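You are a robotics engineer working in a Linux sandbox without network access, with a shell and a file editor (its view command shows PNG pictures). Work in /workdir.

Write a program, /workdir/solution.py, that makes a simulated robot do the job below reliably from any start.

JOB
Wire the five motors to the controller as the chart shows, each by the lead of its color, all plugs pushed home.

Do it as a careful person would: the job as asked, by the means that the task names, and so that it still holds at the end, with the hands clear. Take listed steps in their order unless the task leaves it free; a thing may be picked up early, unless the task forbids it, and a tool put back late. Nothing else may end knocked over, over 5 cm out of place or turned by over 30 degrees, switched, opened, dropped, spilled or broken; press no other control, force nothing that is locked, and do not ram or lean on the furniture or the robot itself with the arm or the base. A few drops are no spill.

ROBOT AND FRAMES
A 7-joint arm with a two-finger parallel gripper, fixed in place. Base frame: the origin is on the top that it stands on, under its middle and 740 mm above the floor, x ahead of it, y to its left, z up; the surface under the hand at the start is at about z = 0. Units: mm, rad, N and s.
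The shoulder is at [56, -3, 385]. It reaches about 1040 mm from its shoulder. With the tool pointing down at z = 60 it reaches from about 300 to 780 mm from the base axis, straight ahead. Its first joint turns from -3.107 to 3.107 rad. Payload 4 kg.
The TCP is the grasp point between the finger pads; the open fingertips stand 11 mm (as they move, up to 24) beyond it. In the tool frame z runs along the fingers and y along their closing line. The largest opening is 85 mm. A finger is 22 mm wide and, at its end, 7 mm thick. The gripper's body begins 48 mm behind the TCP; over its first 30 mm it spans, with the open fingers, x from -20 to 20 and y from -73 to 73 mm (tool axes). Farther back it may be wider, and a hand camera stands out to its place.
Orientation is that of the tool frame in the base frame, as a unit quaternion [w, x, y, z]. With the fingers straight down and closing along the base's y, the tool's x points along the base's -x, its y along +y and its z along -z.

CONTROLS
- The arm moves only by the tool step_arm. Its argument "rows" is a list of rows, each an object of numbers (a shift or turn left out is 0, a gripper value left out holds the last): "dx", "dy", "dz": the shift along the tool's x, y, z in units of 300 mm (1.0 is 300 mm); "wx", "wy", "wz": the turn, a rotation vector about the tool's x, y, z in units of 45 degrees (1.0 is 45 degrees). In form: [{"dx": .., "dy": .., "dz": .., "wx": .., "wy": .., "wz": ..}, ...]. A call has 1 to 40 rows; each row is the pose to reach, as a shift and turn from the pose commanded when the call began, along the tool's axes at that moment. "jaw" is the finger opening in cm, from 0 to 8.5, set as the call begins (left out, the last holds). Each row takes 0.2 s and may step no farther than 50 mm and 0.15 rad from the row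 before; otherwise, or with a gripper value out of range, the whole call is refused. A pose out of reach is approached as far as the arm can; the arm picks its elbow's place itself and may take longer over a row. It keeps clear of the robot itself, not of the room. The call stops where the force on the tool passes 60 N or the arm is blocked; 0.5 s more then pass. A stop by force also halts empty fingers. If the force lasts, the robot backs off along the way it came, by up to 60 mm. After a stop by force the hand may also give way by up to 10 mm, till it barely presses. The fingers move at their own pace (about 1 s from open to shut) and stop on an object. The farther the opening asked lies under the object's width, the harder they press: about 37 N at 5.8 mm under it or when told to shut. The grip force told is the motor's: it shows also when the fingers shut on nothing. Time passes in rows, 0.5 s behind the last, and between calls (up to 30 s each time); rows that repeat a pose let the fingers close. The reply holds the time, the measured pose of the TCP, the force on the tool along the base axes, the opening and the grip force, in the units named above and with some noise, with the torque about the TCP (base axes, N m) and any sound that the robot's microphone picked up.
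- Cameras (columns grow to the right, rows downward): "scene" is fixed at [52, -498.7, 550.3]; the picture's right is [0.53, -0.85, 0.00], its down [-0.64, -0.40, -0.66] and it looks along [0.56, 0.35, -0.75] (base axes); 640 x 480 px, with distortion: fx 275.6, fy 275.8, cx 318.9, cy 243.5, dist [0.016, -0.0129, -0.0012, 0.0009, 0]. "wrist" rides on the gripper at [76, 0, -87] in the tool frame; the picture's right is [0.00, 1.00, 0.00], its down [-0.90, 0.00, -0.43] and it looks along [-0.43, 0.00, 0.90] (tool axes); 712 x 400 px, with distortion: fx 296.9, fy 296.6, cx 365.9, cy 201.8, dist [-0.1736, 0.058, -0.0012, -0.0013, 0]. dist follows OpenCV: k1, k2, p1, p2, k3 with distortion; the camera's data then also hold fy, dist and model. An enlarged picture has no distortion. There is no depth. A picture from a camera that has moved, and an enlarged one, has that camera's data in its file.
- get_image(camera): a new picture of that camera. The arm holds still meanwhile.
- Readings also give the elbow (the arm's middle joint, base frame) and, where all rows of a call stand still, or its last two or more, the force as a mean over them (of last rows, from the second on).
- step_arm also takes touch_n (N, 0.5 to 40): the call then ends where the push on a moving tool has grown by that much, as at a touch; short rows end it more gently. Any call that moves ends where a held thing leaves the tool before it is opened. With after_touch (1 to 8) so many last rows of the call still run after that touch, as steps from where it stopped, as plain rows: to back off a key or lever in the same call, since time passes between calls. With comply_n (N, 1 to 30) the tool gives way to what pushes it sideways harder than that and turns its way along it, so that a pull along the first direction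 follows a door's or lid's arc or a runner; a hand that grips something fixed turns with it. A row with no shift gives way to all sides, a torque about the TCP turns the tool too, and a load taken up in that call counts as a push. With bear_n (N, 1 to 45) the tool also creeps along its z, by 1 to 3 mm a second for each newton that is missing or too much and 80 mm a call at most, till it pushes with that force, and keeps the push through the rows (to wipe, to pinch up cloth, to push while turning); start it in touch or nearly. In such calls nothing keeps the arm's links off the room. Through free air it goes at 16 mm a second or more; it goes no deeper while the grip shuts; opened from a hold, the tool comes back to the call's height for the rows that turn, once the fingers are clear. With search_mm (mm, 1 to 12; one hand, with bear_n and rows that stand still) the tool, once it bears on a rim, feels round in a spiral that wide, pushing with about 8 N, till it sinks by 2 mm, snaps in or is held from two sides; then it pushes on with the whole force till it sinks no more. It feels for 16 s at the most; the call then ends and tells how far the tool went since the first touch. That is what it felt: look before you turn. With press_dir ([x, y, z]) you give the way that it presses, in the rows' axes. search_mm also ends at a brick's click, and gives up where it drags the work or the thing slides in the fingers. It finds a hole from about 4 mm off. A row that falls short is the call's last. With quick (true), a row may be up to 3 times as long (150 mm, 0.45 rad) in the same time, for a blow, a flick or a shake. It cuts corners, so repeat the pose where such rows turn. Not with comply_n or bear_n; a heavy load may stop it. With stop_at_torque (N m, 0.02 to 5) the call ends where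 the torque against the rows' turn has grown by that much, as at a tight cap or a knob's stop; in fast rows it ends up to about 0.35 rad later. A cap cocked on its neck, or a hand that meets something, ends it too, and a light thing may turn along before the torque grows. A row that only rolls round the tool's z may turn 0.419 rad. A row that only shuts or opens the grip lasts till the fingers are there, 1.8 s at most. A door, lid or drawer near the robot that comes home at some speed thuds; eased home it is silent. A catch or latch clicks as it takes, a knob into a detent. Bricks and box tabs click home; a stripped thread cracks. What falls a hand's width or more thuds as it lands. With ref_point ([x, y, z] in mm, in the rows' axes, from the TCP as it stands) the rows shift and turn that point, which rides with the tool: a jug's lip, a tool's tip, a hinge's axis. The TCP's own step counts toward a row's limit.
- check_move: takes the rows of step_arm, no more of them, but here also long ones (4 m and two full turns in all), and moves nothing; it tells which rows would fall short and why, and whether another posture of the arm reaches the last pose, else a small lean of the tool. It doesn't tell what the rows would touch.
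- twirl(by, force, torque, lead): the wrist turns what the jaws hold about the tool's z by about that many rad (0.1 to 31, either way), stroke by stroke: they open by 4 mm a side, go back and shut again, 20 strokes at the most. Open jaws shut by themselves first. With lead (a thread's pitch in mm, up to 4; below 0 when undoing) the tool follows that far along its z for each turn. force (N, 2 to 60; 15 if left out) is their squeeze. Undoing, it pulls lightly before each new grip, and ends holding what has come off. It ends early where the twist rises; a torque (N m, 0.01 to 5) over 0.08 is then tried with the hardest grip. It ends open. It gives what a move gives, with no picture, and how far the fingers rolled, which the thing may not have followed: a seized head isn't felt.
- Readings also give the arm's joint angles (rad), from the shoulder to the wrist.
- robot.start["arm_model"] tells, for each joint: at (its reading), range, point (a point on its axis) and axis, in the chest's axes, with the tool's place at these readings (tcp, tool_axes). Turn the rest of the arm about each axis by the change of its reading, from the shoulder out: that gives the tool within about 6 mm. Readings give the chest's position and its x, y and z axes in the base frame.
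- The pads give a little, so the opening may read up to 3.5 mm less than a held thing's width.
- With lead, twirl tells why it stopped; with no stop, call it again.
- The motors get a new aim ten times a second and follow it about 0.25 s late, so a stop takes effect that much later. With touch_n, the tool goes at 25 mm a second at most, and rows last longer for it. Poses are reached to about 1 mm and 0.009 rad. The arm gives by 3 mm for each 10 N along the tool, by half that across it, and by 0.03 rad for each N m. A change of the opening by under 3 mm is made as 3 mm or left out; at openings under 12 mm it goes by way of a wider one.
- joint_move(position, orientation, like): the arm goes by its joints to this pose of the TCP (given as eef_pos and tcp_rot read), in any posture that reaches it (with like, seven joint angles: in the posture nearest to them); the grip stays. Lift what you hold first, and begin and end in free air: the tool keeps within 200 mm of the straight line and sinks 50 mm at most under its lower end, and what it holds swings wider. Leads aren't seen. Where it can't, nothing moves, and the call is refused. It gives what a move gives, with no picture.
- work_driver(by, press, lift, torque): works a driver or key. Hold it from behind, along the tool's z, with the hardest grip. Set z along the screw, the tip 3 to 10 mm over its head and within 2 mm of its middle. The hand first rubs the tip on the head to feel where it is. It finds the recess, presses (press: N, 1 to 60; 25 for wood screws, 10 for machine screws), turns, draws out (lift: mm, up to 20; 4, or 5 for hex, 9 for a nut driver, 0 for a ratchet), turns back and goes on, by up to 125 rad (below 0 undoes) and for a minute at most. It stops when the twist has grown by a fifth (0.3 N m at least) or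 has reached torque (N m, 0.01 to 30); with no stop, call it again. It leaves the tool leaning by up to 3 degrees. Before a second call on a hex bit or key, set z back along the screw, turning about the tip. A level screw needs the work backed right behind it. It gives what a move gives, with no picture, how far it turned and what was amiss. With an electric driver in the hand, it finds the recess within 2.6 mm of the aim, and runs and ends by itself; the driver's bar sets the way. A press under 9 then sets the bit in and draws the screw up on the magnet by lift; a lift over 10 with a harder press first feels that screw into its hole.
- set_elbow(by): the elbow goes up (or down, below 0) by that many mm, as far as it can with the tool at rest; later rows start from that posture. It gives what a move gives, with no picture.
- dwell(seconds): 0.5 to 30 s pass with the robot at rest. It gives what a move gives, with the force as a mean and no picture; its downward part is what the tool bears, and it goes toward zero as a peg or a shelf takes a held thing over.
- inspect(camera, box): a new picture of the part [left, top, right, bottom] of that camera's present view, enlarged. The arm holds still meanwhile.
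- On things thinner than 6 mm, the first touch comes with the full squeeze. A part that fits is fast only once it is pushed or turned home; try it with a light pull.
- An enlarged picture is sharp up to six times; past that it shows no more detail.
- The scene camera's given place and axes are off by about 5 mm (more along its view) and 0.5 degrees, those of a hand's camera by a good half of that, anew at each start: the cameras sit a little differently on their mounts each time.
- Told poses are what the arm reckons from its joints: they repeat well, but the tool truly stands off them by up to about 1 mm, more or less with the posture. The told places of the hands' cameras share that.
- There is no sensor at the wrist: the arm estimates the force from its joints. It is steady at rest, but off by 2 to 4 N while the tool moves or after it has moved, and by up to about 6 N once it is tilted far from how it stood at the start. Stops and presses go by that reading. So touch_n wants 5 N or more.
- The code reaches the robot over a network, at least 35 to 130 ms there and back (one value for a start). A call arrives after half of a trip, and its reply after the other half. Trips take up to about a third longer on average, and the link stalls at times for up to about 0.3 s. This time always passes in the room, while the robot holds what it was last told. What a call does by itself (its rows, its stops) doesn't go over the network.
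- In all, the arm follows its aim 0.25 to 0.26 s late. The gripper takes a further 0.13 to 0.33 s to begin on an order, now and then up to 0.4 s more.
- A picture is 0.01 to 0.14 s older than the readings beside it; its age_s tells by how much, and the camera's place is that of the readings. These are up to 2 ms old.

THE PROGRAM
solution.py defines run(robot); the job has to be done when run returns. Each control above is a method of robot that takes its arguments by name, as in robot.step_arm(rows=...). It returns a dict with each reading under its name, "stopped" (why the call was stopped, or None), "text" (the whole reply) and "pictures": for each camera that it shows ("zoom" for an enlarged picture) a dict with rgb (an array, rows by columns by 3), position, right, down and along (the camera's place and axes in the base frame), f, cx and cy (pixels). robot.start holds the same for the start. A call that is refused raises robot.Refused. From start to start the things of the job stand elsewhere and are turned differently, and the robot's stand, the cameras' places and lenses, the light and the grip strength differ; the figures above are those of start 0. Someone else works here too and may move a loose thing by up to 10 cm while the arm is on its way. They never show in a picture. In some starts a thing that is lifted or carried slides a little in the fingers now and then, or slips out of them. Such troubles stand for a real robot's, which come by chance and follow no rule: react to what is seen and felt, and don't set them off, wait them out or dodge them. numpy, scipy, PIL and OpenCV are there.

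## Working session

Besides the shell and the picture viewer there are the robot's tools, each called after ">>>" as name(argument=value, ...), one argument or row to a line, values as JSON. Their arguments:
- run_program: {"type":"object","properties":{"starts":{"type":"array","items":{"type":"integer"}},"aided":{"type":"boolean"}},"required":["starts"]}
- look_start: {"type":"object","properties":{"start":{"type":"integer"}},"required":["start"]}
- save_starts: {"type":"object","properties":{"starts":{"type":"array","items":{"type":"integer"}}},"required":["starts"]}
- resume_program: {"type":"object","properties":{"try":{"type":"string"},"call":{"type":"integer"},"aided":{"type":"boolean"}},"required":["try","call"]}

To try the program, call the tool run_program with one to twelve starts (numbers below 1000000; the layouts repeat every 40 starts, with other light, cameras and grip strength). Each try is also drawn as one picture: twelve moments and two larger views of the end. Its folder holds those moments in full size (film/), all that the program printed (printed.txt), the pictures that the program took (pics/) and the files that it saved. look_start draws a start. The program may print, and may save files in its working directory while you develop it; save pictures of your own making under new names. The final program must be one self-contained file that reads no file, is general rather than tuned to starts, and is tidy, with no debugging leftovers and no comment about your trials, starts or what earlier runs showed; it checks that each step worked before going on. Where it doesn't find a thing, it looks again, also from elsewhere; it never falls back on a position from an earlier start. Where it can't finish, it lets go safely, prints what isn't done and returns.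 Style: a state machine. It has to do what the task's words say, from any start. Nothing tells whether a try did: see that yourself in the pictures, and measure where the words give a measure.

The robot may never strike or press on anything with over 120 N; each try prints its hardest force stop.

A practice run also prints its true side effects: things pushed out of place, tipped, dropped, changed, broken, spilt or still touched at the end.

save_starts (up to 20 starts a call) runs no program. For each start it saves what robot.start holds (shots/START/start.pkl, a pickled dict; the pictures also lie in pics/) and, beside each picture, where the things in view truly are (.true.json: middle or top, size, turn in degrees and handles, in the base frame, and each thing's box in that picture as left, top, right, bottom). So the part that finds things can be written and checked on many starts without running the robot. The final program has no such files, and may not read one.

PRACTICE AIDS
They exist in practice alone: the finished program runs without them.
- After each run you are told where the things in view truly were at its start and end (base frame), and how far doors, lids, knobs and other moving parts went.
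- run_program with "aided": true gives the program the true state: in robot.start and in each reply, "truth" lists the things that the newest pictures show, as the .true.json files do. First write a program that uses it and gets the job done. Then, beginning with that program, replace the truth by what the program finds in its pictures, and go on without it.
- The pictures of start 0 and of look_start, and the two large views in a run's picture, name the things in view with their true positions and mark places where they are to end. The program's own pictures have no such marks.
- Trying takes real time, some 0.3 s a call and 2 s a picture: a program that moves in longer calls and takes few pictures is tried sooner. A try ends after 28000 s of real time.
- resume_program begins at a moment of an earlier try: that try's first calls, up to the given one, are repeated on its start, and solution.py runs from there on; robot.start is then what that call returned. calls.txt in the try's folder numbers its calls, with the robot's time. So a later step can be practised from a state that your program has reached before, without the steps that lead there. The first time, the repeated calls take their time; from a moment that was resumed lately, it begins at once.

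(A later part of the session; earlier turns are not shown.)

```bash
cd /workdir && cat src/f_bench.py src/g_plan.py
```

```text
# ---------------------------------------------------------------- what lies on the bench

AHEAD = np.array([0.0, 1.0, 0.0])
SEATED_DEPTH = 11.0
CORD_LENGTH = 340.0


def seat_pose(mouth):
    """The pose of a plug that is home in the socket with its mouth at this point."""
    return Pose(mouth - SEATED_DEPTH * AHEAD, turn(UP * np.pi / 2))


def trace_cord(points, pose):
    """Follow a cord from its plug through points of its colour: (length from the plug, pose with x toward it)."""
    point, way = pose.out([-21, 0, 0]), unit(-pose.R[:, 0])
    length, places = 21.0, []
    while length < 110:
        offsets = points - point
        distance, along = np.linalg.norm(offsets, axis=1), offsets @ way
        rings = [(distance > near) & (distance < near + 5) & (along > straight * distance)
                 for near, straight in ((4, 0.75), (9, 0.82), (14, 0.85), (19, 0.88))]
        ring = next((ring for ring in rings if ring.sum() > 2), None)
        if ring is None:
            break
        step = np.average(offsets[ring], axis=0, weights=(along[ring] / distance[ring]) ** 8)
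        point, way, length = point + step, unit(way + 2 * unit(step)), length + np.linalg.norm(step)
        places.append((length, flat_pose(*point[:2], heading_of(-way), max(point[2], 2.0))))
    return places


class Plug:
    """A loose plug, places along its cord, and the points of all else of the leads around it."""

    def __init__(self, colour, pose, points=None, seen_close=False):
        self.colour, self.pose, self.seen_close = colour, pose, seen_close
        self.heading = heading_of(pose.R[:, 0])
        self.pitch = np.arcsin(pose.R[2, 0])
        self.roll = np.arctan2(pose.R[2, 1], pose.R[2, 2])
        self.plan_view = flat_pose(*pose.p[:2], self.heading, pose.p[2])
        self.cord, self.around = [], np.zeros((0, 3))
        if points:
            own = points[colour]
            x, y, _ = self.plan_view.into(own).T
            self.cord = trace_cord(own[x < -21], pose)
            own = own[(x < -27) | (x > 20) | (np.abs(y) > np.where(x > -17, 12.5, 7))]
            for _, place in self.cord:
                own = own[np.linalg.norm((own - place.p) * [1, 1, 0.4], axis=1) > 6.5]
            self.around = np.vstack([own] + [points[other] for other in points if other != colour])

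    @property
    def lies_flat(self):
        return self.pose.p[2] < 8.5 and abs(self.pitch) < 0.075 and abs(self.roll) < 0.075

    @property
    def covered(self):
        """How many points of other cords lie over the plug or the first stretch of its cord."""
        x, y, z = self.plan_view.into(self.around).T
        return int(((x > -45) & (x < NOSE_TIP) & (np.abs(y) < 8) & (z > 2)).sum())


class Bench:
    """The bench in front of the rig, as a row of pictures from above shows it."""

    def __init__(self, views, wanted, seated):
        self.views = views
        self.plugs = [plug for colour, count in wanted.items() for plug in self.find(colour, seated)[:count]]

    def find(self, colour, seated):
        taken = np.reshape([seat_pose(SOCKETS[socket]).p for socket in seated if seated[socket] == colour], (-1, 3))
        found = []
        for view in self.views:
            shadows = view.at_height(view.project(taken), BODY_HALF[2]) if len(taken) else []
            for spot in plug_spots(view, colour):
                behind_rig = spot[1] > (-5 if -275 < spot[0] < 340 else 80)
                if not behind_rig and all(np.linalg.norm(spot - shadow) > 20 for shadow in shadows):
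                    score, pose = lying_plug(view, colour, spot)
                    if score > 0.4:
                        found.append((score + 0.5 * unit(view.pose.p - spot)[2], pose, view))
        plugs = []
        for _, pose, view in sorted(found, key=lambda item: -item[0]):
            if all(np.linalg.norm(pose.p - other.pose.p) > 16 for other in plugs):
                plugs.append(Plug(colour, pose, self.points_near(view, colour, pose)))
        return plugs

    @staticmethod
    def points_near(view, colour, pose):
        """Cord points as far as one picture tells: on the bench, but for those that cross the plug."""
        frame = flat_pose(*pose.p[:2], 0, 2.0)
        shadow, _ = plug_shadows(view.pose.p, pose, frame, 45)
        cells = frame.out(grid(range(-45, 46), range(-45, 46), [0])[:, [1, 0, 2]]).reshape(91, 91, 3)
        crossing = cv2.erode(shadow, np.ones((3, 3))) > 0
        cells[crossing] = view.at_height(view.project(cells[crossing]), 14.0)
        outside = cv2.dilate(shadow, np.ones((5, 5))) == 0
        sparse = np.indices((91, 91)).sum(0) % 2 == 0
        return {name: cells[(plane_map(view, view.maps[name], frame, 45) > 0.6) & sparse
                            & (outside | crossing & (name != colour))] for name in LEAD_COLOURS}

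    def clutter(self, place, reach, colour):
        """The share of the bench within reach mm of a place that leads of other colours cover."""
        offsets = grid(np.arange(-reach, reach + 1, 2), np.arange(-reach, reach + 1, 2), [0])
        weights = np.maximum(1 - np.linalg.norm(offsets, axis=1) / reach, 0)
        view = min(self.views, key=lambda view: np.linalg.norm(view.pose.p - place))
        pixels = view.project(place * [1, 1, 0] + offsets + 10 * UP)
        return np.average(sample(view.maps["lead"], pixels) - sample(view.maps[colour], pixels) > 0.5, weights=weights)


# ---------------------------------------------------------------- what the hand must keep clear of

FINGER_END = 24.0
# how far the fingers are open to take a plug by its body or its boot, or to take its cord
OPENINGS = {"body": 26.0, "boot": 14.0, "cord": 12.0}
# boxes as (x0, x1, y0, y1, top): the rig and the chart behind it in the rig frame, the robot's stand in its own
RIG_BOXES = np.array([(-98, 98, 0, 80, CONTROLLER_TOP), (-265, 330, 0, 42, 23), (-450, 550, 85, 500, 275)]
                     + [box for x in MOTORS_X for box in ((x - 12, x + 12, -11, 0, 46), (x - 21, x + 21, 0, 42, 60),
                                                          (x - 11, x + 11, 10, 32, 86), (x - 21, x + 21, 38, 52, 126))])
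STAND_BOXES = np.array([(-120, 120, -135, 260, 105), (0, 120, -60, 60, 450)])
PLUG_BOXES = np.array([(-13, NOSE_TIP, -9.5, 9.5, 7), (-20, -13, -4, 4, 4)])


@functools.lru_cache
def hand_points(opening):
    """Points all over the hand and its camera in the tool frame, with some room to spare above the pads."""
    half = opening / 2
    blocks = [(-11, 11, half, half + 7, 0, FINGER_END), (-15, 15, half, half + 17, -18, 0),
              (-16, 16, half, half + 34, -40, -18), (-23, 23, 0, max(68, half + 34), -92, -44),
              (-42, 42, 0, 46, -230, -72), (52, 102, 0, 24, -112, -62), (-66, -40, 0, 26, -160, -100),
              (40, 104, 0, 50, -220, -160)]
    points = []
    for block in np.reshape(blocks, (-1, 3, 2)):
        pitch = 7 if block[2, 0] > -50 else 15
        solid = grid(*[np.linspace(low, high, int((high - low) / pitch) + 2) for low, high in block])
        points.append(solid[((solid == block[:, 0]) | (solid == block[:, 1])).any(1)])
    points = np.concatenate(points)
    return np.r_[points, points * [1, -1, 1]]


def in_boxes(points, boxes):
    x, y, z = points[points[:, 2] < boxes[:, 4].max()].T[..., None]
    inside = (x > boxes[:, 0]) & (x < boxes[:, 1]) & (y > boxes[:, 2]) & (y < boxes[:, 3]) & (z < boxes[:, 4])
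    return bool(inside.any())


def tip_height(tool, opening):
    """How far the lowest corner of the fingertips is above the bench."""
    return tool.p[2] + tool.R[2, 2] * FINGER_END - np.abs(tool.R[2, :2]) @ [11, opening / 2 + 7]


def grasp_pose(handle, axes, opening, front, height):
    """The tool over a level handle, its fingertips at a height and reaching front mm along the handle."""
    tool = Pose(handle.p, axes)
    tool = tool.shifted(axes[:, 2] * (max(height, 0) - tip_height(tool, opening)) / axes[2, 2])
    corners = np.array([[x, 0, z] for x in (-11, 11) for z in (FINGER_END, FINGER_END - 13)])
    return tool.shifted(handle.R[:, 0] * (front - handle.into(tool.out(corners))[:, 0].max()))


def snag_cost(points, tool, opening):
    """What speaks against a grasp for the cords that the fingers would land on or, worse, catch."""
    x, y, z = tool.into(points).T
    weights = ramp(FINGER_END - z, -1.5, 2.5) * np.where(np.abs(y) < opening / 2 + 2, 1.0, 0.5)
    return weights[(np.abs(x) < 12) & (np.abs(y) < opening / 2 + 8)].sum() / 4


# ---------------------------------------------------------------- what to do next

HOVER = 60.0
STANDOFF = 50.0
HANGING_HEIGHT = 385.0
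WIRED_DEPTH = 140.0
BOOT_FRONT = -15.0
# The pads square a plug's body, so only a hand that holds the round boot can roll to reach farther.
BODY_LEANS = (0.0, 0.15, 0.3, 0.45)
BOOT_ROLLS = (0.0, -0.08, 0.08, -0.16, 0.16, -0.23, 0.23, -0.3, 0.3)
MOVING_GRIPS = grid([0, np.pi], [0, -0.25, 0.25, -0.5, 0.5, -0.75], [0, -0.25, 0.25, -0.5, 0.5])
# Ways to lay a hanging lead down toward its right socket, in rad and in mm from that socket: the hand's
# heading, its way and its place at first, and the place and heading at which the other plug comes to rest.
LAYINGS = [(0.35, 0.35, (-200, -149), (-190, -145), 2.93), (-0.17, -0.17, (-170, -120), (-198, -97), 2.7),
           (-0.7, -0.7, (-130, -120), (-150, -75), 2.3), (0.35, -0.7, (-130, -110), (-165, -122), 2.57),
           (0.75, -0.17, (-160, -105), (-175, -148), 2.83)]
CLOSE_LOOK_SWINGS = np.array([[0, -0.3, 0], [0.38, 0, 0], [0, 0.3, 0]])


@dataclass(eq=False)
class Plan:
    """Take a part of a lead with the tool in a pose; then put the plug into a socket, or else lay it down better.

    handle is the pose of what is taken, length its distance from the plug, and laying the way through the air."""
    cost: float
    plug: Plug
    part: str = "body"
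    tool: Pose = None
    handle: Pose = None
    socket: int = None
    length: float = 0.0
    laying: tuple = ()

    @property
    def opening(self):
        return OPENINGS[self.part]


def cheapest(plans, possible=lambda plan: True):
    return next(filter(possible, sorted(filter(None, plans), key=lambda plan: plan.cost)), None)


class Planner:
    """Chooses poses that the arm can reach without touching anything."""

    def __init__(self, arm, wiring, seated):
        self.arm, self.wiring, self.seated = arm, wiring, seated
        self.failures = []
        self.misses = Counter()

    # ---- where the hand can be

    def touches(self, tool, opening, plugs=()):
        points = tool.out(hand_points(opening))
        plugged = [box for x, y, _ in SOCKETS[list(self.seated)]
                   for box in ((x - 9, x + 9, y - 24, y, 41), (x - 5, x + 5, y - 50, y, 38))]
        return (points[:, 2].min() < -1 or in_boxes(points, np.vstack([RIG_BOXES, *plugged]))
                or in_boxes(self.arm.frame.out(points), STAND_BOXES)
                or any(in_boxes(plug.plan_view.into(points), PLUG_BOXES) for plug in plugs))

    def allows(self, tool, margin=4.0, opening=OPENINGS["body"], plugs=()):
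        return (self.arm.can_reach(tool, margin) and abs(self.arm.twist(tool)) < LARGEST_TWIST
                and not self.touches(tool, opening, plugs))

    def allows_grasp(self, tool, opening, plugs=()):
        near = [plug for plug in plugs if np.linalg.norm(plug.pose.p - tool.p) < 150]
        return (self.allows(tool, 4, opening, near)
                and all(self.allows(tool.shifted(-back * tool.R[:, 2]), 0, opening) for back in (20, 40, HOVER)))

    def allows_plugging(self, grip, socket, opening, margin):
        tool = seat_pose(SOCKETS[socket]) @ grip.inverse()
        return self.allows(tool, margin, opening) and self.allows(tool.shifted(-STANDOFF * AHEAD), 0, opening)

    def tilted(self, pose, about, swings=np.zeros((1, 3))):
        """A pose swung about a point in some ways, all of them tilted as far as reach and room demand, or []."""
        pivot = unit(np.cross(about - self.arm.shoulder, UP))
        tilts = sorted(grid(np.linspace(-0.8, 0.8, 21), [0, 0.2, 0.4, 0.6]), key=lambda tilt: np.hypot(*tilt))
        for size, (angle, lean) in itertools.product((1, 0.6), tilts):
            poses = [pose.turned(pivot * angle + [lean, 0, 0] + size * swing, about) for swing in swings]
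            if all(self.allows(each, 12) for each in poses):
                return poses
        return []

    def viewpoints(self, target, height, behind, swings=np.zeros((1, 3))):
        """Poses with the camera above and behind a target."""
        axes = hand_axes(np.pi / 2)
        return self.tilted(Pose(target + height * UP - behind * AHEAD - axes @ self.arm.mount.p, axes), target, swings)

    def aloft(self, place, height, heading):
        point = np.r_[place[:2], height]
        return self.tilted(Pose(point, hand_axes(heading)), point)

    def route(self, goal):
        """Poses that lead to a goal over everything that is in the way."""
        here, opening = self.arm.pose, max(OPENINGS["boot"], round(self.arm.opening))
        for height in (85, 110, 140, 190, 260, 340):
            route = [pose.shifted(UP * max(0, height - pose.p[2])) for pose in (here, goal)] + [goal]
            steps = [step for step in self.arm.path(route, 25) if step.p[2] > height - 1]
            if not any(self.touches(step.shifted(-10 * UP), opening) for step in steps):
                break
        return route

    # ---- ways to take a lead

    def free_sockets(self, colour):
        return [socket for socket in self.wiring[colour] if socket not in self.seated]

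    def setback(self, part, place):
        """What earlier failures with the same part at this place add to a plan's cost."""
        return 3.0 * sum(part == other and np.linalg.norm(place - there) < 12 for other, there in self.failures)

    def plugging_plan(self, plug, socket, others=()):
        """The best way to take a plug so that it can go into a socket, or None."""
        plans, z = [], plug.pose.p[2]
        if abs(plug.roll) < 0.55 and abs(plug.pitch) < 0.5:
            for lean, skew, front, depth in itertools.product(BODY_LEANS, (0, -0.2, 0.2), (7.5, 5.0), (7, 1)):
                handle = plug.plan_view.turned(UP * skew, plug.pose.p)
                axes = hand_axes(plug.heading + skew, lean + plug.pitch * (not plug.lies_flat))
                tool = grasp_pose(handle, axes, OPENINGS["body"], front, z - 4 * plug.pitch - depth)
                cost = (1.5 * lean + 3 * abs(skew) + (7.5 - front) / 8 + (depth == 1) * (0.8 + 4 * lean)
                        + 3 * abs(plug.pitch) + 2 * abs(plug.roll) + plug.covered / 25)
                plans.append(Plan(cost, plug, "body", tool, plug.pose.turned(UP * skew, plug.pose.p), socket))
        if plug.lies_flat and plug.covered < 4:
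            for roll in BOOT_ROLLS:
                tool = grasp_pose(plug.plan_view, hand_axes(plug.heading, 0, roll), OPENINGS["boot"], BOOT_FRONT, 0)
                plans.append(Plan(1.5 + 2 * abs(roll), plug, "boot", tool, plug.pose, socket))
        for plan in plans:
            plan.cost += (snag_cost(plug.around, plan.tool, plan.opening) + self.setback(plan.part, plug.pose.p)
                          + self.misses[socket, plan.part])

        def possible(plan):
            grip = (plan.tool.inverse() @ plan.handle).shifted([3 * (plan.part == "boot"), 0, 0])
            grip = between_pads(grip) if plan.part == "body" else grip
            return (self.allows_plugging(grip, socket, plan.opening, 8)
                    and self.allows_grasp(plan.tool, plan.opening, others))

        return cheapest(plans, possible)

    def moving_plan(self, plug, others):
        """The best way to take a plug or its cord just to lay it down elsewhere, or None."""
        roll_to_undo = np.clip(plug.roll, -1, 1)
        slanted = rolled(plug.plan_view @ Pose(np.zeros(3), turn([0, -plug.pitch, 0])), roll_to_undo)
        holds = [(5.5, "boot", 0.0, slanted, BOOT_FRONT + 1, plug.pose.out([-16, 0, 0])[2], (9, 3))]
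        if abs(plug.roll) < 0.55:
            holds.append((5.0, "body", 0.0, slanted, 9.0, plug.pose.p[2], (7, 1)))
        holds += [(6.5 + length / 50, "cord", length, place, 11.0, place.p[2], (9, 3.5))
                  for length, place in plug.cord if length > 36]
        plans = []
        for base, part, length, handle, front, z, depths in holds:
            heading = heading_of(handle.R[:, 0])
            best_roll = roll_to_undo / 2 * (part == "boot")
            for (flip, lean, roll), depth in itertools.product(MOVING_GRIPS, depths):
                tool = grasp_pose(flat_pose(*handle.p[:2], heading, handle.p[2]),
                                  hand_axes(heading + flip, lean, roll), OPENINGS[part], front, z - depth)
                cost = (base + abs(lean) + 4 * abs(roll * np.cos(flip) - best_roll) + self.setback(part, handle.p)
                        + (depth < 5) * (0.8 + 10 * abs(roll) + 3 * abs(lean))
                        + snag_cost(plug.around, tool, OPENINGS[part]))
                plans.append(Plan(cost, plug, part, tool, handle, None, length))
        return cheapest(plans, lambda plan: self.allows_grasp(plan.tool, plan.opening, others))

    # ---- keeping the leads out of each other's way

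    def covering(self, colour, plug):
        """How likely the lead's cord, once it is wired, hangs over this plug."""
        left, right = sorted(SOCKETS[list(self.wiring[colour]), 0])
        x, y = plug.pose.p[:2]
        legs = np.hypot(min(abs(x - left), abs(x - right)), max(0, -WIRED_DEPTH - y))
        bottom = np.hypot(max(left - x, x - right, 0), y + WIRED_DEPTH)
        return np.exp(-(min(legs, bottom) / 28) ** 2)

    def order_costs(self, bench):
        """For each lead, what speaks against wiring it next; a lead that is begun comes first."""
        untouched = [colour for colour in self.wiring if len(self.free_sockets(colour)) == 2]
        harm = {}
        for first, later in itertools.permutations(untouched, 2):
            covers = [self.covering(first, plug) for plug in bench.plugs if plug.colour == later]
            harm[first, later] = 2 * sum(covers) + 5 * min(covers, default=0)
        costs = {colour: np.inf if colour in untouched else 0.0 for colour in self.wiring}
        for order in itertools.permutations(untouched) if untouched else ():
            cost = 12 + sum(harm[pair] for pair in itertools.combinations(order, 2))
            costs[order[0]] = min(cost, costs[order[0]])
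        return costs

    def effort(self, plug, socket):
        """About what it will cost to get a plug from its place into a socket."""
        plan = self.plugging_plan(plug, socket)
        near_stand = np.linalg.norm((plug.pose.p - self.arm.shoulder)[:2]) < 220
        return min(plan.cost, 4.0) if plan else 4.0 + 4 * near_stand

    def add_laying(self, plan, twin, bench):
        """For a lead's first plug: leave the other one lying, or lift the whole lead and lay it down on top."""
        mouth, colour = SOCKETS[plan.socket] * [1, 1, 0], plan.plug.colour
        second = next(socket for socket in self.wiring[colour] if socket != plan.socket)
        side = np.sign(mouth[0] - SOCKETS[second, 0])
        options = []
        if twin:
            natural = np.sign(plan.plug.pose.into(twin.pose.p)[1] - twin.pose.into(plan.plug.pose.p)[1])
            plan.cost += 5 * (natural != side)
            if (natural == side and side * (mouth[0] - twin.pose.p[0]) > 35
                    and np.linalg.norm(twin.pose.p - mouth) < 230 and np.linalg.norm(plan.plug.pose.p - mouth) < 180):
                options.append((self.effort(twin, second), ()))

        def mirrored(angle):
            return angle if side > 0 else np.pi - angle

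        for heading, way, start, rest, rest_heading in LAYINGS:
            start, rest = (mouth * [1, 0, 0] + [side * x, y, 0] for x, y in (start, rest))
            poses = [self.aloft(start + along * level(mirrored(way)), height, mirrored(heading))
                     for along, height in ((0, HANGING_HEIGHT), (0, 330), (120, 230))]
            if all(poses):
                resting = Plug(colour, flat_pose(*rest[:2], mirrored(rest_heading), BODY_HALF[2]))
                on_plugs = sum(np.linalg.norm(plug.pose.p - rest) < 45 for plug in bench.plugs if plug.colour != colour)
                cost = 1 + 2 * (plan.part == "boot") + 10 * bench.clutter(rest, 40, colour) + on_plugs
                options.append((cost + self.effort(resting, second), tuple(pose for pose, in poses)))
        cost, plan.laying = min(options, key=lambda option: option[0], default=(8.0, ()))
        plan.cost += cost

    def choose(self, bench):
        """The cheapest next step, or None. A plan without a tool pose asks for a closer look."""
        order, best = self.order_costs(bench), None
        for plug in sorted(bench.plugs, key=lambda plug: order[plug.colour]):
            ceiling = best.cost - order[plug.colour] if best else np.inf
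            others = [other for other in bench.plugs if other is not plug]
            twin = next((other for other in others if other.colour == plug.colour), None)
            free = self.free_sockets(plug.colour)
            plans = [self.plugging_plan(plug, socket, others) for socket in free if ceiling > 0]
            for plan in plans:
                if plan and len(free) == 2 and plan.cost < ceiling:
                    self.add_laying(plan, twin, bench)
            later = 3.0 * (len(free) == 2)
            if min([ceiling] + [plan.cost for plan in plans if plan]) > 5 + later:
                move = self.moving_plan(plug, others) if plug.seen_close else Plan(6.0, plug)
                if move:
                    move.cost += later
                    plans.append(move)
            for plan in filter(None, plans):
                plan.cost += order[plug.colour] + self.setback("look", plug.pose.p)
            best = cheapest(plans + [best])
        return best

    def resting_place(self, plan, grip, bench):
        """The tool's pose for laying down what it holds (grip, in the tool frame), clear and within easy reach."""
        colour, held = plan.plug.colour, self.arm.pose @ grip
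        free = self.free_sockets(colour)
        anchors = SOCKETS[[socket for socket in self.wiring[colour] if socket in self.seated]]
        others = [other for other in bench.plugs if other is not plan.plug]
        places = []
        for x, y, swing in grid(range(-280, 340, 15), range(-175, -69, 15), [0, -0.6, 0.6, -1.2, 1.2]):
            plug = flat_pose(x, y, np.pi / 2 + swing, BODY_HALF[2])
            tail = plug.out([-30 - plan.length, 0, 0])
            if tail[1] > -215 and all(90 < np.linalg.norm(tail - p) < CORD_LENGTH - 110 - plan.length for p in anchors):
                reach = np.linalg.norm((plug.p - self.arm.shoulder)[:2])
                moved = np.linalg.norm((plug.p - plan.plug.pose.p)[:2])
                # the cord wants to curve toward the socket that holds its other end
                against_cord = sum(max(0, 0.5 + unit(plug.p - p)[0] * swing) for p in anchors)
                places.append((max(0, abs(reach - 490) - 150) / 25 + np.linalg.norm(plug.p - held.p) / 200
                               + np.linalg.norm(SOCKETS[free] - plug.p, axis=1).min() / 300 + abs(swing) / 2
                               + against_cord + 3 * (moved < 30 and plan.socket is None)
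                               + sum(self.setback(part, plug.p) for part in ("body", "boot")), plug))
        best = (np.inf, None)
        for cost, plug in sorted(places, key=lambda place: place[0]):
            if cost > best[0]:
                break
            cost += 25 * bench.clutter(plug.out([-6, 0, 0]), 36, colour)
            cost += 3 * sum(np.linalg.norm(other.pose.p - plug.p) < 45 for other in others)
            tool = (plug @ Pose([-plan.length, 0, -4 * (plan.part == "cord")], np.eye(3))) @ grip.inverse()
            tool = tool.shifted(UP * max(0, -tip_height(tool, plan.opening)))
            if cost < best[0] and self.allows_grasp(tool, plan.opening, others):
                cost += min(self.effort(Plug(colour, plug), socket) for socket in free)
                best = min(best, (cost, tool), key=lambda item: item[0])
        return best[1]
```

```bash
cd /workdir && cat src/h_job.py dev_job.py build.sh
```

```text
# ---------------------------------------------------------------- the job

MOST_GRASPS = 30
LARGEST_GAP = 2.5
PULL_LIMIT = 12.0
# the openings at which the fingers hold each part
HOLDING = {"body": (16.5, 20.5), "boot": (5.0, 9.0), "cord": (1.0, 6.0)}
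# forces in N, and turns about the socket's mouth that free a nose which has caught
PRESSES = [(10, (0, 0, 0)), (20, (0, 0, 0)), (28, (0, 0, 0)), (28, (0, -0.07, 0)), (28, (0, 0.07, 0)),
           (28, (0.07, 0, 0)), (34, (0, 0, 0))]
FIRM_PRESSES = PRESSES[:3] + [(36, (0, 0, 0)), (36, (0, -0.07, 0)), (36, (0, 0.07, 0)), (44, (0, 0, 0))]
PUSH_OFFSETS = [UP * z for z in (0, 1.2, -1.2)]
SURVEY_VARIANTS = [(0, 330, 80), (-80, 280, 110), (80, 280, 40), (0, 420, 100)]


class Job:
    """The state machine: each state is a method that returns the next one."""

    def __init__(self, robot):
        self.robot = robot
        self.arm = Arm(robot)
        self.rig = None
        self.wiring = {}
        self.seated = {}
        self.planner = Planner(self.arm, self.wiring, self.seated)
        self.bench = self.plan = self.grip = self.socket = self.mouth = None
        self.grasps = self.vain_surveys = self.held_opening = self.pushes = 0
        self.tries = Counter()
        self.presses = Counter()
        self.gaps = {}

    def run(self):
        state = self.find_rig
        while state:
            state = state()

    # ---- helpers

    def go(self, goal, **options):
        """Travel to a pose over everything in the way; False if the tool didn't get there."""
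        for _ in range(2):
            if not self.arm.move(*self.planner.route(goal), rest=1, **options) and "touch_n" in options:
                return False
            if self.arm.is_at(goal):
                return True
        return False

    def look_at(self, target, height, behind, zoom=None):
        for pose in self.planner.viewpoints(target, height, behind):
            self.go(pose)
        return self.arm.look(target, zoom) if zoom else self.arm.look()

    def withdraw(self, opening):
        """Let go, and draw the fingers back along themselves."""
        self.arm.grip(opening + 1)
        clear = self.arm.pose @ Pose([0, 0, -25], np.eye(3))
        self.arm.move(clear, clear.shifted(35 * UP), pace=15)

    def failed(self):
        self.planner.failures.append((self.plan.part, self.plan.handle.p))

    def is_holding(self):
        low, high = HOLDING[self.plan.part]
        return low < self.arm.opening < high

    def seat_tool(self, mouth):
        return seat_pose(mouth) @ self.grip.inverse()

    def grip_is_good(self, view):
        """Whether the plug alone is in the fingers and can go in as it is held; its body is measured anew."""
        arm, plan = self.arm, self.plan
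        pose = arm.pose @ self.grip
        if not self.is_holding():
            return False
        if plan.part == "boot":
            strip = view.project(pose.out(grid(range(-8, 9), [-1.5, 0, 1.5], [BODY_HALF[2]])))
            return (sample(view.maps[plan.plug.colour], strip).mean() > 0.6
                    and arm.opening > max(6.8, self.held_opening - 0.7))
        pose, found = held_plug(view, plan.plug.colour, pose, HELD if plan.plug.lies_flat else HELD_ASKEW)
        if found < 0.6 or crossed_share(view, plan.plug.colour, pose) > 0.08:
            return False
        self.grip = arm.pose.inverse() @ pose
        return self.planner.allows_plugging(self.grip, self.socket, plan.opening, -2)

    # ---- getting to know the place

    def find_rig(self):
        arm = self.arm
        guesses = [guess for picture in self.robot.start["pictures"].values()
                   for guess in find_rig(colour_maps(View(picture), np.ones(3)))]
        here = arm.pose
        arm.move(here.shifted(UP * max(0, 340 - here.p[2])))
        lookouts = [Pose(rig.out([30, -50, 340]), hand_axes(heading_of(rig.R[:, 1])))
                    for score, rig in sorted(guesses, key=lambda guess: -guess[0])[:1] if score > SURE_RIG]
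        bearing = arm.bearing(arm.pose)
        for swing in (0, 0.7, -0.7, 1.4, -1.4, 2.1, -2.1):
            way = bearing * (1 - min(1, abs(swing))) + swing
            lookouts += [Pose(arm.shoulder * [1, 1, 0] + 430 * level(way) + 400 * UP, hand_axes(way + np.pi + side))
                         for side in (-1.2, 1.2)]
        for lookout in lookouts:
            arm.move(lookout, rest=1)
            view = arm.look()
            for score, self.rig in find_rig(view)[:1]:
                if score > SURE_RIG and self.calibrated():
                    return self.read_chart
        print("Not done: the controller and the motors were not found.")
        return None

    def calibrated(self):
        """Look at the sockets from several sides, and work in the rig's frame if they are where it has them."""
        arm = self.arm

        def at(x, y, z, swing=0.0):
            return Pose(self.rig.out([x, y, z]), hand_axes(heading_of(self.rig.R[:, 1]) + swing))

        arm.move(at(30, -70, max(340, arm.pose.p[2])), at(30, -40, 250), rest=1)
        view = arm.look()
        score, self.rig = (find_rig(view) + [(0, None)])[0]
        if score > SURE_RIG:
            arm.gains = white_balance(view, self.rig.out(BENCH_PATCH))
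            views = []
            for swing, distance, z in ((0, 110, 150), (-0.6, 75, 80), (0, 60, 75), (0.6, 75, 80)):
                arm.move(at(distance * np.sin(swing), -distance * np.cos(swing), z, swing), rest=2)
                views.append(arm.look(self.rig.out(SOCKETS[2]), 2.5))
            rig, error, agreeing = calibrate(views, self.rig)
            if agreeing >= 9:
                arm.frame, arm.camera_error = rig, error
                return True
        arm.move(arm.pose.shifted(UP * (400 - arm.pose.p[2])))
        return False

    def read_chart(self):
        self.wiring.update({colour: (row, 5 + row) for row, colour in enumerate(("red", "green", "blue", "yellow", "orange"))})
        self.arm.grip(OPENINGS["body"])
        return self.survey

    # ---- choosing

    def survey(self):
        """Look over the bench; after a look in vain, from other places."""
        if "pop" in self.arm.heard:
            self.arm.heard.discard("pop")
            self.gaps.clear()
            return self.check_all
        if len(self.seated) == len(SOCKETS):
            return self.check_all
        shift, height, behind = SURVEY_VARIANTS[self.vain_surveys]
        spots = [np.array([x + shift, -135, 0]) for x in (-200, 40, 280)]
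        views = [self.look_at(spot, height, behind) for spot in (spots if self.arm.pose.p[0] < 40 else spots[::-1])]
        wanted = {colour: len(self.planner.free_sockets(colour)) for colour in self.wiring}
        self.bench = Bench(views, {colour: count for colour, count in wanted.items() if count}, self.seated)
        return self.choose

    def choose(self):
        if self.grasps >= MOST_GRASPS:
            return self.leave
        self.plan = self.planner.choose(self.bench)
        if self.plan is None:
            self.vain_surveys += 1
            return self.survey if self.vain_surveys < len(SURVEY_VARIANTS) else self.leave
        return self.grasp if self.plan.plug.seen_close else self.look_closely

    def look_closely(self):
        """See from three sides how the chosen plug lies now, and what is next to it."""
        old, views = self.plan.plug, []
        centre = old.plan_view.out([-15, 0, 0])
        for pose in self.planner.viewpoints(centre, 185, 32, CLOSE_LOOK_SWINGS):
            if self.go(pose):
                views.append(self.arm.look(centre, 1.7))
        if len(views) < 3:
            old.seen_close = True
            return self.choose
        found, pose = resting_plug(views, old.colour, old.pose.p)
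        if found < 0.5:
            self.grasps += 1
            self.planner.failures.append(("look", old.pose.p))
            return self.survey
        if pose.p[2] < 7 and pose.R[2, 2] > 0.998:
            pose = flat_pose(*pose.p[:2], heading_of(pose.R[:, 0]), BODY_HALF[2])
        self.bench.plugs[self.bench.plugs.index(old)] = Plug(old.colour, pose, cord_points(views, centre), True)
        return self.choose

    # ---- handling

    def grasp(self):
        arm, plan = self.arm, self.plan
        self.grasps += 1
        self.vain_surveys = self.pushes = 0
        self.socket = plan.socket
        self.gaps.clear()
        tool, down = plan.tool, plan.tool.R[:, 2]
        planned = tip_height(tool, plan.opening)
        if not self.go(tool.shifted(-HOVER * down)):
            self.failed()
            return self.survey
        arm.grip(plan.opening)
        arm.move(tool.shifted(-30 * down), pace=15, rest=1)
        touched = not arm.move(tool.shifted(4 * (planned < 0.5) * down), pace=3, rest=1, touch_n=6)
        height = tip_height(arm.pose, plan.opening)
        if height > max(planned + 2, plan.handle.p[2] - 1):
            self.failed()
            self.withdraw(plan.opening)
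            return self.survey
        handle = plan.handle.shifted(UP * height * (touched and height < 2))
        if plan.part == "boot" and plan.socket is not None:
            # bring the fingers' edges up against the plug's back, which then takes the push
            arm.move(arm.pose.shifted(0.5 * UP + 5 * handle.R[:, 0]), pace=2, rest=1)
            handle = handle.shifted(2.5 * handle.R[:, 0])
        elif touched and height > 2:
            arm.move(arm.pose.shifted(UP))
        arm.grip(0)
        self.held_opening = arm.opening
        grip = arm.pose.inverse() @ handle
        self.grip = between_pads(grip) if plan.part == "body" else Pose(grip.p * [1, 0, 1], grip.R)
        if not self.is_holding():
            self.failed()
            self.withdraw(max(plan.opening, arm.opening + 5))
            return self.survey
        return self.lift

    def lift(self):
        """Raise the plug, drawing it back from under a cord that lies on it, and see how it is held."""
        arm, plan = self.arm, self.plan
        clear = arm.pose @ Pose([0, 0, -15], np.eye(3))
        drawn = clear.shifted(-30 * plan.plug.plan_view.R[:, 0] * (plan.plug.covered > 3) + 20 * UP)
        if not self.planner.allows(drawn, 0, plan.opening):
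            drawn = clear
        lifted = arm.move(clear, Pose(np.r_[drawn.p[:2], clear.p[2] + 45], drawn.R), pace=5, rest=1, touch_n=PULL_LIMIT)
        if lifted and plan.socket is not None and self.grip_is_good(arm.look((arm.pose @ self.grip).p, 3.4)):
            return self.carry
        self.failed()
        return self.lay_down

    def carry(self):
        """Bring the plug to a place before its socket, if need be with the whole lead hanging from it."""
        arm, plan = self.arm, self.plan
        seat = self.seat_tool(SOCKETS[self.socket])
        above = seat.shifted(-(STANDOFF + 5) * AHEAD + 45 * UP)
        if plan.laying:
            clear = np.minimum(arm.pose.p, [np.inf, -100, np.inf])
            aloft = self.planner.aloft(clear, HANGING_HEIGHT, arm.split(arm.pose)[0]) or plan.laying[:1]
            arrived = (arm.move(aloft[0], pace=25, touch_n=PULL_LIMIT) and arm.move(plan.laying[0], pace=16, rest=1)
                       and arm.move(*plan.laying[1:], above, pace=20))
        else:
            arrived = self.go(above, pace=25)
        if arrived:
            return self.line_up
        self.failed()
        return self.lay_down

    def line_up(self):
        """Find the plug and the socket's mouth in one picture, from where the nose shows against the bench."""
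        arm, self.mouth = self.arm, SOCKETS[self.socket]
        arm.move(self.seat_tool(self.mouth).shifted(-STANDOFF * AHEAD), pace=12, rest=2)
        view = arm.look(self.mouth - 46 * AHEAD, 2.7)
        if not self.grip_is_good(view):
            self.failed()
            return self.lay_down
        pixel = find_socket(view, BASE, self.mouth, 3)
        if pixel is not None:
            ray = view.rays(pixel)[0]
            self.mouth = view.pose.p + ray * (ray @ (self.mouth - view.pose.p))
        return self.push

    def push(self):
        arm, plan, socket = self.arm, self.plan, self.socket
        mouth = self.mouth + PUSH_OFFSETS[self.tries[socket] // (1 + (plan.part == "boot")) % len(PUSH_OFFSETS)]
        seat = self.seat_tool(mouth)
        self.tries[socket] += 1
        self.pushes += 1
        arm.move(seat.shifted(-16 * AHEAD), seat.shifted(-13 * AHEAD), pace=8, rest=2)
        snapped = arm.press(seat, AHEAD, mouth, PRESSES)
        if not snapped and self.is_holding() and (seat.p - arm.pose.p) @ AHEAD > 5:
            arm.move(seat.shifted(-16 * AHEAD), pace=4)
            arm.move(seat.shifted(-STANDOFF * AHEAD), pace=12)
            if self.is_holding():
                if plan.part == "body" and self.pushes < len(PUSH_OFFSETS):
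                    return self.line_up
                self.planner.misses[socket, plan.part] += 1
                return self.lay_down
        self.seated[socket] = plan.plug.colour
        self.withdraw(plan.opening)
        return self.survey if snapped else self.check_seat

    def lay_down(self):
        arm, plan = self.arm, self.plan
        if arm.opening > 1:
            place = self.planner.resting_place(plan, self.grip, self.bench) or plan.tool
            ahead = (place @ self.grip).R[:, 0] * min(plan.length, 45)
            if self.go(place.shifted(50 * UP + ahead), pace=25, touch_n=PULL_LIMIT):
                arm.move(place.shifted(15 * UP), pace=10)
            else:
                place = Pose(np.r_[arm.pose.p[:2], place.p[2]], arm.pose.R)
            arm.move(place.shifted(0.5 * UP), pace=3, touch_n=6)
        self.withdraw(plan.opening)
        return self.survey

    # ---- making sure

    def check_seat(self):
        """Look whether a plug is in its socket, and how far it stands out."""
        socket = self.socket
        seat = seat_pose(SOCKETS[socket])
        for behind in (65, 30):
            gap = seated_plug(self.look_at(seat.p, 175, behind, 3.0), self.seated[socket], seat)
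            if gap is not None:
                break
        else:
            del self.seated[socket]
            self.gaps.pop(socket, None)
            return self.check_all
        before, self.gaps[socket] = self.gaps.get(socket), gap
        if gap > LARGEST_GAP and self.presses[socket] < 3 and (before is None or gap > 3.2):
            return self.press_home
        return self.check_all

    def press_home(self):
        """Push on the back of a plug that is part way in, with the fingers astride its boot."""
        arm, socket, opening = self.arm, self.socket, OPENINGS["boot"]
        self.presses[socket] += 1
        seat, gap = seat_pose(SOCKETS[socket]), self.gaps[socket]
        tools = (grasp_pose(seat, hand_axes(np.pi / 2, 0, roll), opening, -BODY_HALF[0], SOCKET_HEIGHT - 7 - 14 * abs(roll))
                 for roll in BOOT_ROLLS)
        for tool in filter(lambda tool: arm.can_reach(tool, 8), tools):
            behind = tool.shifted(-(gap + 4) * AHEAD)
            self.go(behind.shifted(-45 * tool.R[:, 2]))
            arm.grip(opening)
            if arm.move(behind, pace=4, touch_n=8):
                arm.grip(9)
                arm.press(tool, AHEAD, SOCKETS[socket], FIRM_PRESSES)
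                arm.move(arm.pose.shifted(-2 * AHEAD))
            self.withdraw(opening)
            break
        return self.check_seat

    def check_all(self):
        """Look at the plugs that haven't been seen in their sockets since the last one was handled."""
        unchecked = [socket for socket in self.seated if socket not in self.gaps]
        if unchecked:
            self.socket = min(unchecked, key=lambda socket: abs(SOCKETS[socket, 0] - self.arm.pose.p[0]))
            return self.check_seat
        return self.leave if len(self.seated) == len(SOCKETS) and "pop" not in self.arm.heard else self.survey

    def leave(self):
        for pose in self.planner.viewpoints(np.array([30.0, -135, 0]), 380, 60):
            self.go(pose)
        for colour, sockets in self.wiring.items():
            for socket, end in zip(sockets, ("controller", "motor")):
                if socket not in self.seated:
                    print(f"Not done: the {colour} lead is not plugged into the {end}.")
                elif self.gaps.get(socket, 0) > 3.2:
                    print(f"Not done: the {colour} plug is not home in the {end}.")
        return None


def run(robot):
    Job(robot).run()


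# ---- dev only
import pickle, time as _time
LOG=[]; OUT=[]
def P(*a): OUT.append(' '.join(str(x) for x in a))
def V(a,n=0): return '['+' '.join(('%.'+str(n)+'f')%x for x in np.ravel(a))+']'
class Rec:
    def __init__(s,robot): s.r=robot; s.start=robot.start; s.Refused=robot.Refused; s.job=None; s.tag=''; s.n=0; s.pressing=None
    def __getattr__(s,n):
        f=getattr(s.r,n)
        def g(**kw):
            r=f(**kw); s.n+=1; arm=s.job.arm
            heard=[l for l in r['text'].split('\n') if l.startswith('heard')]
            if n in('inspect','get_image'):
                for k,p in r['pictures'].items():
                    q=dict(p); q['rgb']=cv2.imencode('.png',p['rgb'])[1]
                    OUT[max(i for i,l in enumerate(OUT) if l[0]!=' ')]+=' p%d'%len(LOG)
                    LOG.append(dict(tag=s.tag,cam=kw['camera'],pic=q,truth=r.get('truth'),err=arm.camera_error.copy(),gains=arm.gains.copy(),tool=(arm.pose.p,arm.pose.R),frame=(arm.frame.p,arm.frame.R),jaw=arm.opening,seated=dict(s.job.seated),shoulder=arm.shoulder,
                        colour=s.job.plan.plug.colour if s.job.plan else None,spot=s.job.plan.plug.pose.p if s.job.plan else None,socket=s.job.socket,grip=(s.job.grip.p,s.job.grip.R) if s.job.grip else None))
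                if heard: P('    ',*heard)
            elif s.pressing is not None:
                OUT[-1]+=' %.0fN/%.1f'%(-(np.array(r['ft_force'])@arm.frame.R)[1],(arm.frame.into(r['eef_pos'])-s.pressing.p)[1])+''.join(' '+h[7:] for h in heard)+(' STOP '+r['stopped'][:60] if r.get('stopped') else '')
            elif r.get('stopped') or heard:
                P('    #%d'%s.n,V(arm.frame.into(r['eef_pos']),1),'F',V(np.array(r['ft_force'])@arm.frame.R),r['grip_width'],(r['stopped'] or '').replace('the force on the tool changed by as much as was asked; the commanded pose now lies on the','T#').split('#')[0].replace('stopped in row ','r')[:60],*heard)
            return r
        return g
def _grip(g): return V(g.p,1)+V(np.degrees(turn_vector(np.diag([-1,1,-1.])@g.R)),1)
def _wrap(name,show):
    f=globals()[name]
    def g(*a,**k):
        r=f(*a,**k); show(a,r); return r
    globals()[name]=g
def _plug(p): return '%s%s%d'%(p.colour[0],V(p.pose.p[:2]),np.degrees(p.heading))
def run(robot):
    rec=Rec(robot); job=Job(rec); rec.job=job; arm=job.arm; state=job.find_rig; line=[]; t0=_time.process_time()
    _wrap('held_plug',lambda a,r:P('    held',_grip(arm.pose.inverse()@r[0]),'%.2f'%r[1],arm.opening,'prior',_grip(arm.pose.inverse()@a[2])))
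    _wrap('crossed_share',lambda a,r:r>0.01 and P('    crossed %.2f'%r))
    _wrap('resting_plug',lambda a,r:P('    close %.2f'%r[0],V(r[1].p,1)))
    _wrap('seated_plug',lambda a,r:P('    gap',job.socket,r if r is None else '%.1f'%r))
    _wrap('find_socket',lambda a,r:a[1] is BASE and P('    socket',None if r is None else V(a[0].pose.p+a[0].rays(r)[0]*(a[0].rays(r)[0]@(a[2]-a[0].pose.p))-a[2],1)))
    pr=arm.press
    def press(goal,*a):
        P('    press'); rec.pressing=goal; r=pr(goal,*a); rec.pressing=None; OUT[-1]+=' jaw %.1f'%arm.opening; return r
    arm.press=press
    rp=job.planner.resting_place
    def resting_place(plan,grip,bench):
        r=rp(plan,grip,bench); P('    rest',None if r is None else V((r@grip).p)+' hd %d'%np.degrees(heading_of((r@grip).R[:,0]))); return r
    job.planner.resting_place=resting_place
    try:
        while state:
            name=state.__name__; rec.tag=name
            if name!='check_all': P('%s #%d t=%.0f'%(name,rec.n,arm.reading['time_s']))
            state=state(); nxt=state.__name__ if state else ''; p=job.plan
            if name=='find_rig': P('    shoulder',V(arm.shoulder),'err',V(arm.camera_error[:3],1))
            if name=='survey' and nxt=='choose': P('   ',*[_plug(q) for q in job.bench.plugs])
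            if name=='choose' and p:
                q=p.plug; P('    plan',_plug(q),'z%.0f p%d r%d cov%d'%(q.pose.p[2],np.degrees(q.pitch),np.degrees(q.roll),q.covered),'sock',p.socket,p.part,'%.0f'%p.length,'cost %.1f'%p.cost,
                  *(['lean/roll',V(np.degrees(np.arcsin([-p.tool.R[2,0],p.tool.R[2,1]]))),'tip %.0f snag %.1f reach %.0f'%(tip_height(p.tool,p.opening),snag_cost(q.around,p.tool,p.opening),arm.reach(p.tool))] if p.tool else []),*(['lay',V(p.laying[0].p[:2]),'%d'%np.degrees(arm.split(p.laying[0])[0])] if p.laying else []))
            if name=='grasp': P('    jaw',job.held_opening); line.append(p.plug.colour[0]+(str(p.socket)+'b'*(p.part=='boot')+'^'*bool(p.laying) if p.socket is not None else dict(body='M',boot='B',cord='C')[p.part])+'!'*(nxt!='lift'))
            if name in('lift','carry','line_up') and nxt=='lay_down' and p.socket is not None: line[-1]+='!'+name[:3]
            if name=='push' and nxt!='survey': line[-1]+={'line_up':'+','lay_down':'v'}.get(nxt,'~')
            if name=='press_home': line.append('P%d'%job.socket)
            if name=='look_closely' and nxt=='survey': line.append('?')
            if name=='survey' and nxt=='check_all' and len(job.seated)<10: line.append('POP')
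    finally:
        print(' '.join(line),'| seated',len(job.seated),'cpu %.0f'%(_time.process_time()-t0))
        open('trace.txt','w').write('\n'.join(OUT)); pickle.dump(dict(log=LOG),open('log.pkl','wb'))
cd /workdir; if [ "$1" = final ]; then cat src/[a-z]_*.py > solution.py; python chk.py -u; else cat src/[a-z]_*.py dev_job.py > solution.py; python chk.py; fi
```

>>> run_program(
  starts=[0,1,6,24],
  aided=true,
)

```text
start 0: the program ran to its end; ended at 760 s after 409 calls; force stops 0; side effects: none; picture: runs/017_start0/film.png
truly, at the start (base frame, mm): red motor lead middle [297.0, -508.0, 3.0]; red plug middle [371.0, -451.0, 6.0], turned -71.0 degrees; red plug middle [391.0, -507.0, 6.0], turned -71.0 degrees; green motor lead middle [193.0, -339.0, 9.0]; green plug middle [201.0, -241.0, 6.0], turned -22.0 degrees; green plug middle [257.0, -263.0, 6.0], turned -22.0 degrees; blue motor lead middle [386.0, -654.0, 3.0]; blue plug middle [466.0, -606.0, 6.0], turned -77.0 degrees; blue plug middle [479.0, -664.0, 6.0], turned -77.0 degrees; yellow motor lead middle [44.0, -238.0, 3.0]; yellow plug middle [94.0, -159.0, 6.0], turned -51.0 degrees; yellow plug middle [132.0, -205.0, 6.0], turned -51.0 degrees; orange motor lead middle [165.0, -398.0, 3.0]; orange plug middle [239.0, -341.0, 6.0], turned -71.0 degrees; orange plug middle [259.0, -398.0, 6.0], turned -71.0 degrees; wiring chart middle [536.0, -257.0, 133.0], turned -52.0 degrees
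truly, at the end (base frame, mm): red motor lead middle [180.0, -235.0, 26.0]; red plug middle [280.0, -277.0, 34.0], turned -45.0 degrees; red plug middle [178.0, -190.0, 34.0], turned -45.0 degrees; green motor lead middle [202.0, -338.0, 21.0]; green plug middle [224.0, -236.0, 34.0], turned -45.0 degrees; green plug middle [307.0, -304.0, 34.0], turned -46.0 degrees; blue motor lead middle [322.0, -445.0, 18.0]; blue plug middle [334.0, -331.0, 34.0], turned -44.0 degrees; blue plug middle [429.0, -441.0, 34.0], turned -46.0 degrees; yellow motor lead middle [356.0, -480.0, 17.0]; yellow plug middle [361.0, -358.0, 34.0], turned -43.0 degrees; yellow plug middle [475.0, -487.0, 34.0], turned -46.0 degrees; orange motor lead middle [381.0, -486.0, 23.0]; orange plug middle [387.0, -385.0, 33.0], turned -46.0 degrees; orange plug middle [519.0, -533.0, 34.0], turned -50.0 degrees; wiring chart middle [536.0, -257.0, 133.0], turned -52.0 degrees
o9^ o4 g1 g6 r0^!car b2^ b7 y8^!lif y8^ y3b r0^ r5 | seated 10 cpu 86

start 1: the program ran to its end; ended at 682 s after 379 calls; force stops 0; side effects: none; picture: runs/017_start1/film.png
truly, at the start (base frame, mm): red motor lead middle [450.0, 37.0, 4.0]; red plug middle [522.0, -23.0, 6.0], turned -148.0 degrees; red plug middle [471.0, -55.0, 6.0], turned -148.0 degrees; green motor lead middle [746.0, 65.0, 3.0]; green plug middle [740.0, -27.0, 6.0], turned 146.0 degrees; green plug middle [690.0, 7.0, 6.0], turned 146.0 degrees; blue motor lead middle [365.0, 43.0, 4.0]; blue plug middle [356.0, -52.0, 7.0], turned 156.0 degrees; blue plug middle [301.0, -26.0, 6.0], turned 156.0 degrees; yellow motor lead middle [793.0, 141.0, 0.0]; yellow plug middle [830.0, 54.0, 6.0], turned -175.0 degrees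; yellow plug middle [770.0, 50.0, 6.0], turned -175.0 degrees; orange motor lead middle [622.0, -2.0, 3.0]; orange plug middle [677.0, -82.0, 6.0], turned -170.0 degrees; orange plug middle [618.0, -93.0, 6.0], turned -170.0 degrees
truly, at the end (base frame, mm): red motor lead middle [764.0, -12.0, 17.0]; red plug middle [840.0, -91.0, 34.0], turned -179.0 degrees; red plug middle [706.0, -102.0, 35.0], turned 179.0 degrees; green motor lead middle [707.0, -17.0, 15.0]; green plug middle [775.0, -91.0, 34.0], turned -179.0 degrees; green plug middle [668.0, -102.0, 34.0], turned 179.0 degrees; blue motor lead middle [547.0, -18.0, 22.0]; blue plug middle [630.0, -102.0, 34.0], turned 0.0 degrees; blue plug middle [485.0, -91.0, 34.0], turned 0.0 degrees; yellow motor lead middle [511.0, -13.0, 17.0]; yellow plug middle [592.0, -102.0, 34.0], turned -179.0 degrees; yellow plug middle [421.0, -91.0, 34.0], turned 178.0 degrees; orange motor lead middle [457.0, -15.0, 18.0]; orange plug middle [554.0, -102.0, 34.0], turned -179.0 degrees; orange plug middle [355.0, -91.0, 34.0], turned 179.0 degrees; wiring chart middle [709.0, -371.0, 133.0], turned -173.0 degrees
o9^ o4 g6 g1 y8^ y3 r0^ rM r5b b7^ bB! b2 | seated 10 cpu 68

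start 6: the program ran to its end; ended at 681 s after 381 calls; force stops 0; side effects: none; picture: runs/017_start6/film.png
truly, at the start (base frame, mm): red motor lead middle [679.0, -239.0, 3.0]; red plug middle [675.0, -145.0, 6.0], turned -16.0 degrees; red plug middle [733.0, -162.0, 6.0], turned -16.0 degrees; green motor lead middle [393.0, -277.0, 4.0]; green plug middle [354.0, -191.0, 6.0], turned 5.0 degrees; green plug middle [414.0, -186.0, 6.0], turned 5.0 degrees; blue motor lead middle [876.0, -207.0, 3.0]; blue plug middle [826.0, -128.0, 6.0], turned 14.0 degrees; blue plug middle [884.0, -114.0, 6.0], turned 14.0 degrees; yellow motor lead middle [211.0, -151.0, 3.0]; yellow plug middle [152.0, -78.0, 6.0], turned 21.0 degrees; yellow plug middle [208.0, -57.0, 6.0], turned 21.0 degrees; orange motor lead middle [455.0, -250.0, 3.0]; orange plug middle [461.0, -156.0, 6.0], turned -23.0 degrees; orange plug middle [517.0, -179.0, 6.0], turned -23.0 degrees
truly, at the end (base frame, mm): red motor lead middle [381.0, -189.0, 16.0]; red plug middle [310.0, -109.0, 34.0], turned 0.0 degrees; red plug middle [444.0, -98.0, 34.0], turned 0.0 degrees; green motor lead middle [430.0, -190.0, 15.0]; green plug middle [375.0, -109.0, 34.0], turned 0.0 degrees; green plug middle [482.0, -98.0, 34.0], turned 0.0 degrees; blue motor lead middle [591.0, -188.0, 15.0]; blue plug middle [520.0, -98.0, 34.0], turned 0.0 degrees; blue plug middle [665.0, -109.0, 34.0], turned 0.0 degrees; yellow motor lead middle [643.0, -186.0, 15.0]; yellow plug middle [558.0, -98.0, 34.0], turned 0.0 degrees; yellow plug middle [730.0, -109.0, 34.0], turned -1.0 degrees; orange motor lead middle [689.0, -182.0, 15.0]; orange plug middle [596.0, -98.0, 34.0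], turned 1.0 degrees; orange plug middle [794.0, -109.0, 34.0], turned -2.0 degrees; wiring chart middle [574.0, 154.0, 133.0], turned -4.0 degrees
o4^ o9b g1 g6 r0^ r5 y8^ y3 bB! bC b2^ b7 | seated 10 cpu 62

start 24: the program ran to its end; ended at 1394 s after 795 calls; force stops 0; side effects: none; picture: runs/017_start24/film.png
truly, at the start (base frame, mm): red motor lead middle [652.0, -210.0, 3.0]; red plug middle [578.0, -152.0, 6.0], turned 34.0 degrees; red plug middle [628.0, -119.0, 6.0], turned 34.0 degrees; green motor lead middle [400.0, -221.0, 5.0]; green plug middle [344.0, -157.0, 6.0], turned 23.0 degrees; green plug middle [381.0, -126.0, 6.0], turned 28.0 degrees; blue motor lead middle [861.0, -153.0, 3.0]; blue plug middle [806.0, -76.0, 6.0], turned 17.0 degrees; blue plug middle [864.0, -59.0, 6.0], turned 17.0 degrees; yellow motor lead middle [209.0, -202.0, 3.0]; yellow plug middle [147.0, -132.0, 6.0], turned 23.0 degrees; yellow plug middle [202.0, -108.0, 6.0], turned 23.0 degrees; orange motor lead middle [437.0, -209.0, 3.0]; orange plug middle [453.0, -104.0, 6.0], turned -26.0 degrees; orange plug middle [513.0, -159.0, 6.0], turned -32.0 degrees
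truly, at the end (base frame, mm): red motor lead middle [330.0, -140.0, 17.0]; red plug middle [260.0, -59.0, 34.0], turned 1.0 degrees; red plug middle [394.0, -48.0, 34.0], turned -1.0 degrees; green motor lead middle [380.0, -139.0, 13.0]; green plug middle [325.0, -59.0, 34.0], turned 0.0 degrees; green plug middle [432.0, -48.0, 33.0], turned 0.0 degrees; blue motor lead middle [861.0, -153.0, 3.0]; blue plug middle [806.0, -76.0, 6.0], turned 17.0 degrees; blue plug middle [864.0, -59.0, 6.0], turned 17.0 degrees; yellow motor lead middle [667.0, -200.0, 6.0]; yellow plug middle [617.0, -145.0, 8.0], turned -118.0 degrees; yellow plug middle [654.0, -122.0, 6.0], turned 178.0 degrees; orange motor lead middle [644.0, -133.0, 14.0]; orange plug middle [546.0, -48.0, 34.0], turned 1.0 degrees; orange plug middle [745.0, -59.0, 34.0], turned -1.0 degrees; wiring chart middle [534.0, 216.0, 133.0], turned -18.0 degrees
Not done: the blue lead is not plugged into the controller.
Not done: the blue lead is not plugged into the motor.
Not done: the yellow lead is not plugged into the controller.
Not done: the yellow lead is not plugged into the motor.
g6 g1 r5^ r0 o9^ o4 y3^!lif y8^!lif y8^!lif y8^!lif y3^!lif y8^!lif y3!lif y8^!lif y8^!lin y8^!lif y8^!lif y8^!lif y8^!lif y8^!lif y3^!lif y8^!lif y8^!lif y8^!lif y3!lif y8^!lif y8^!lif y3^!lif y8^!lin y8^!lif | seated 6 cpu 164
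```

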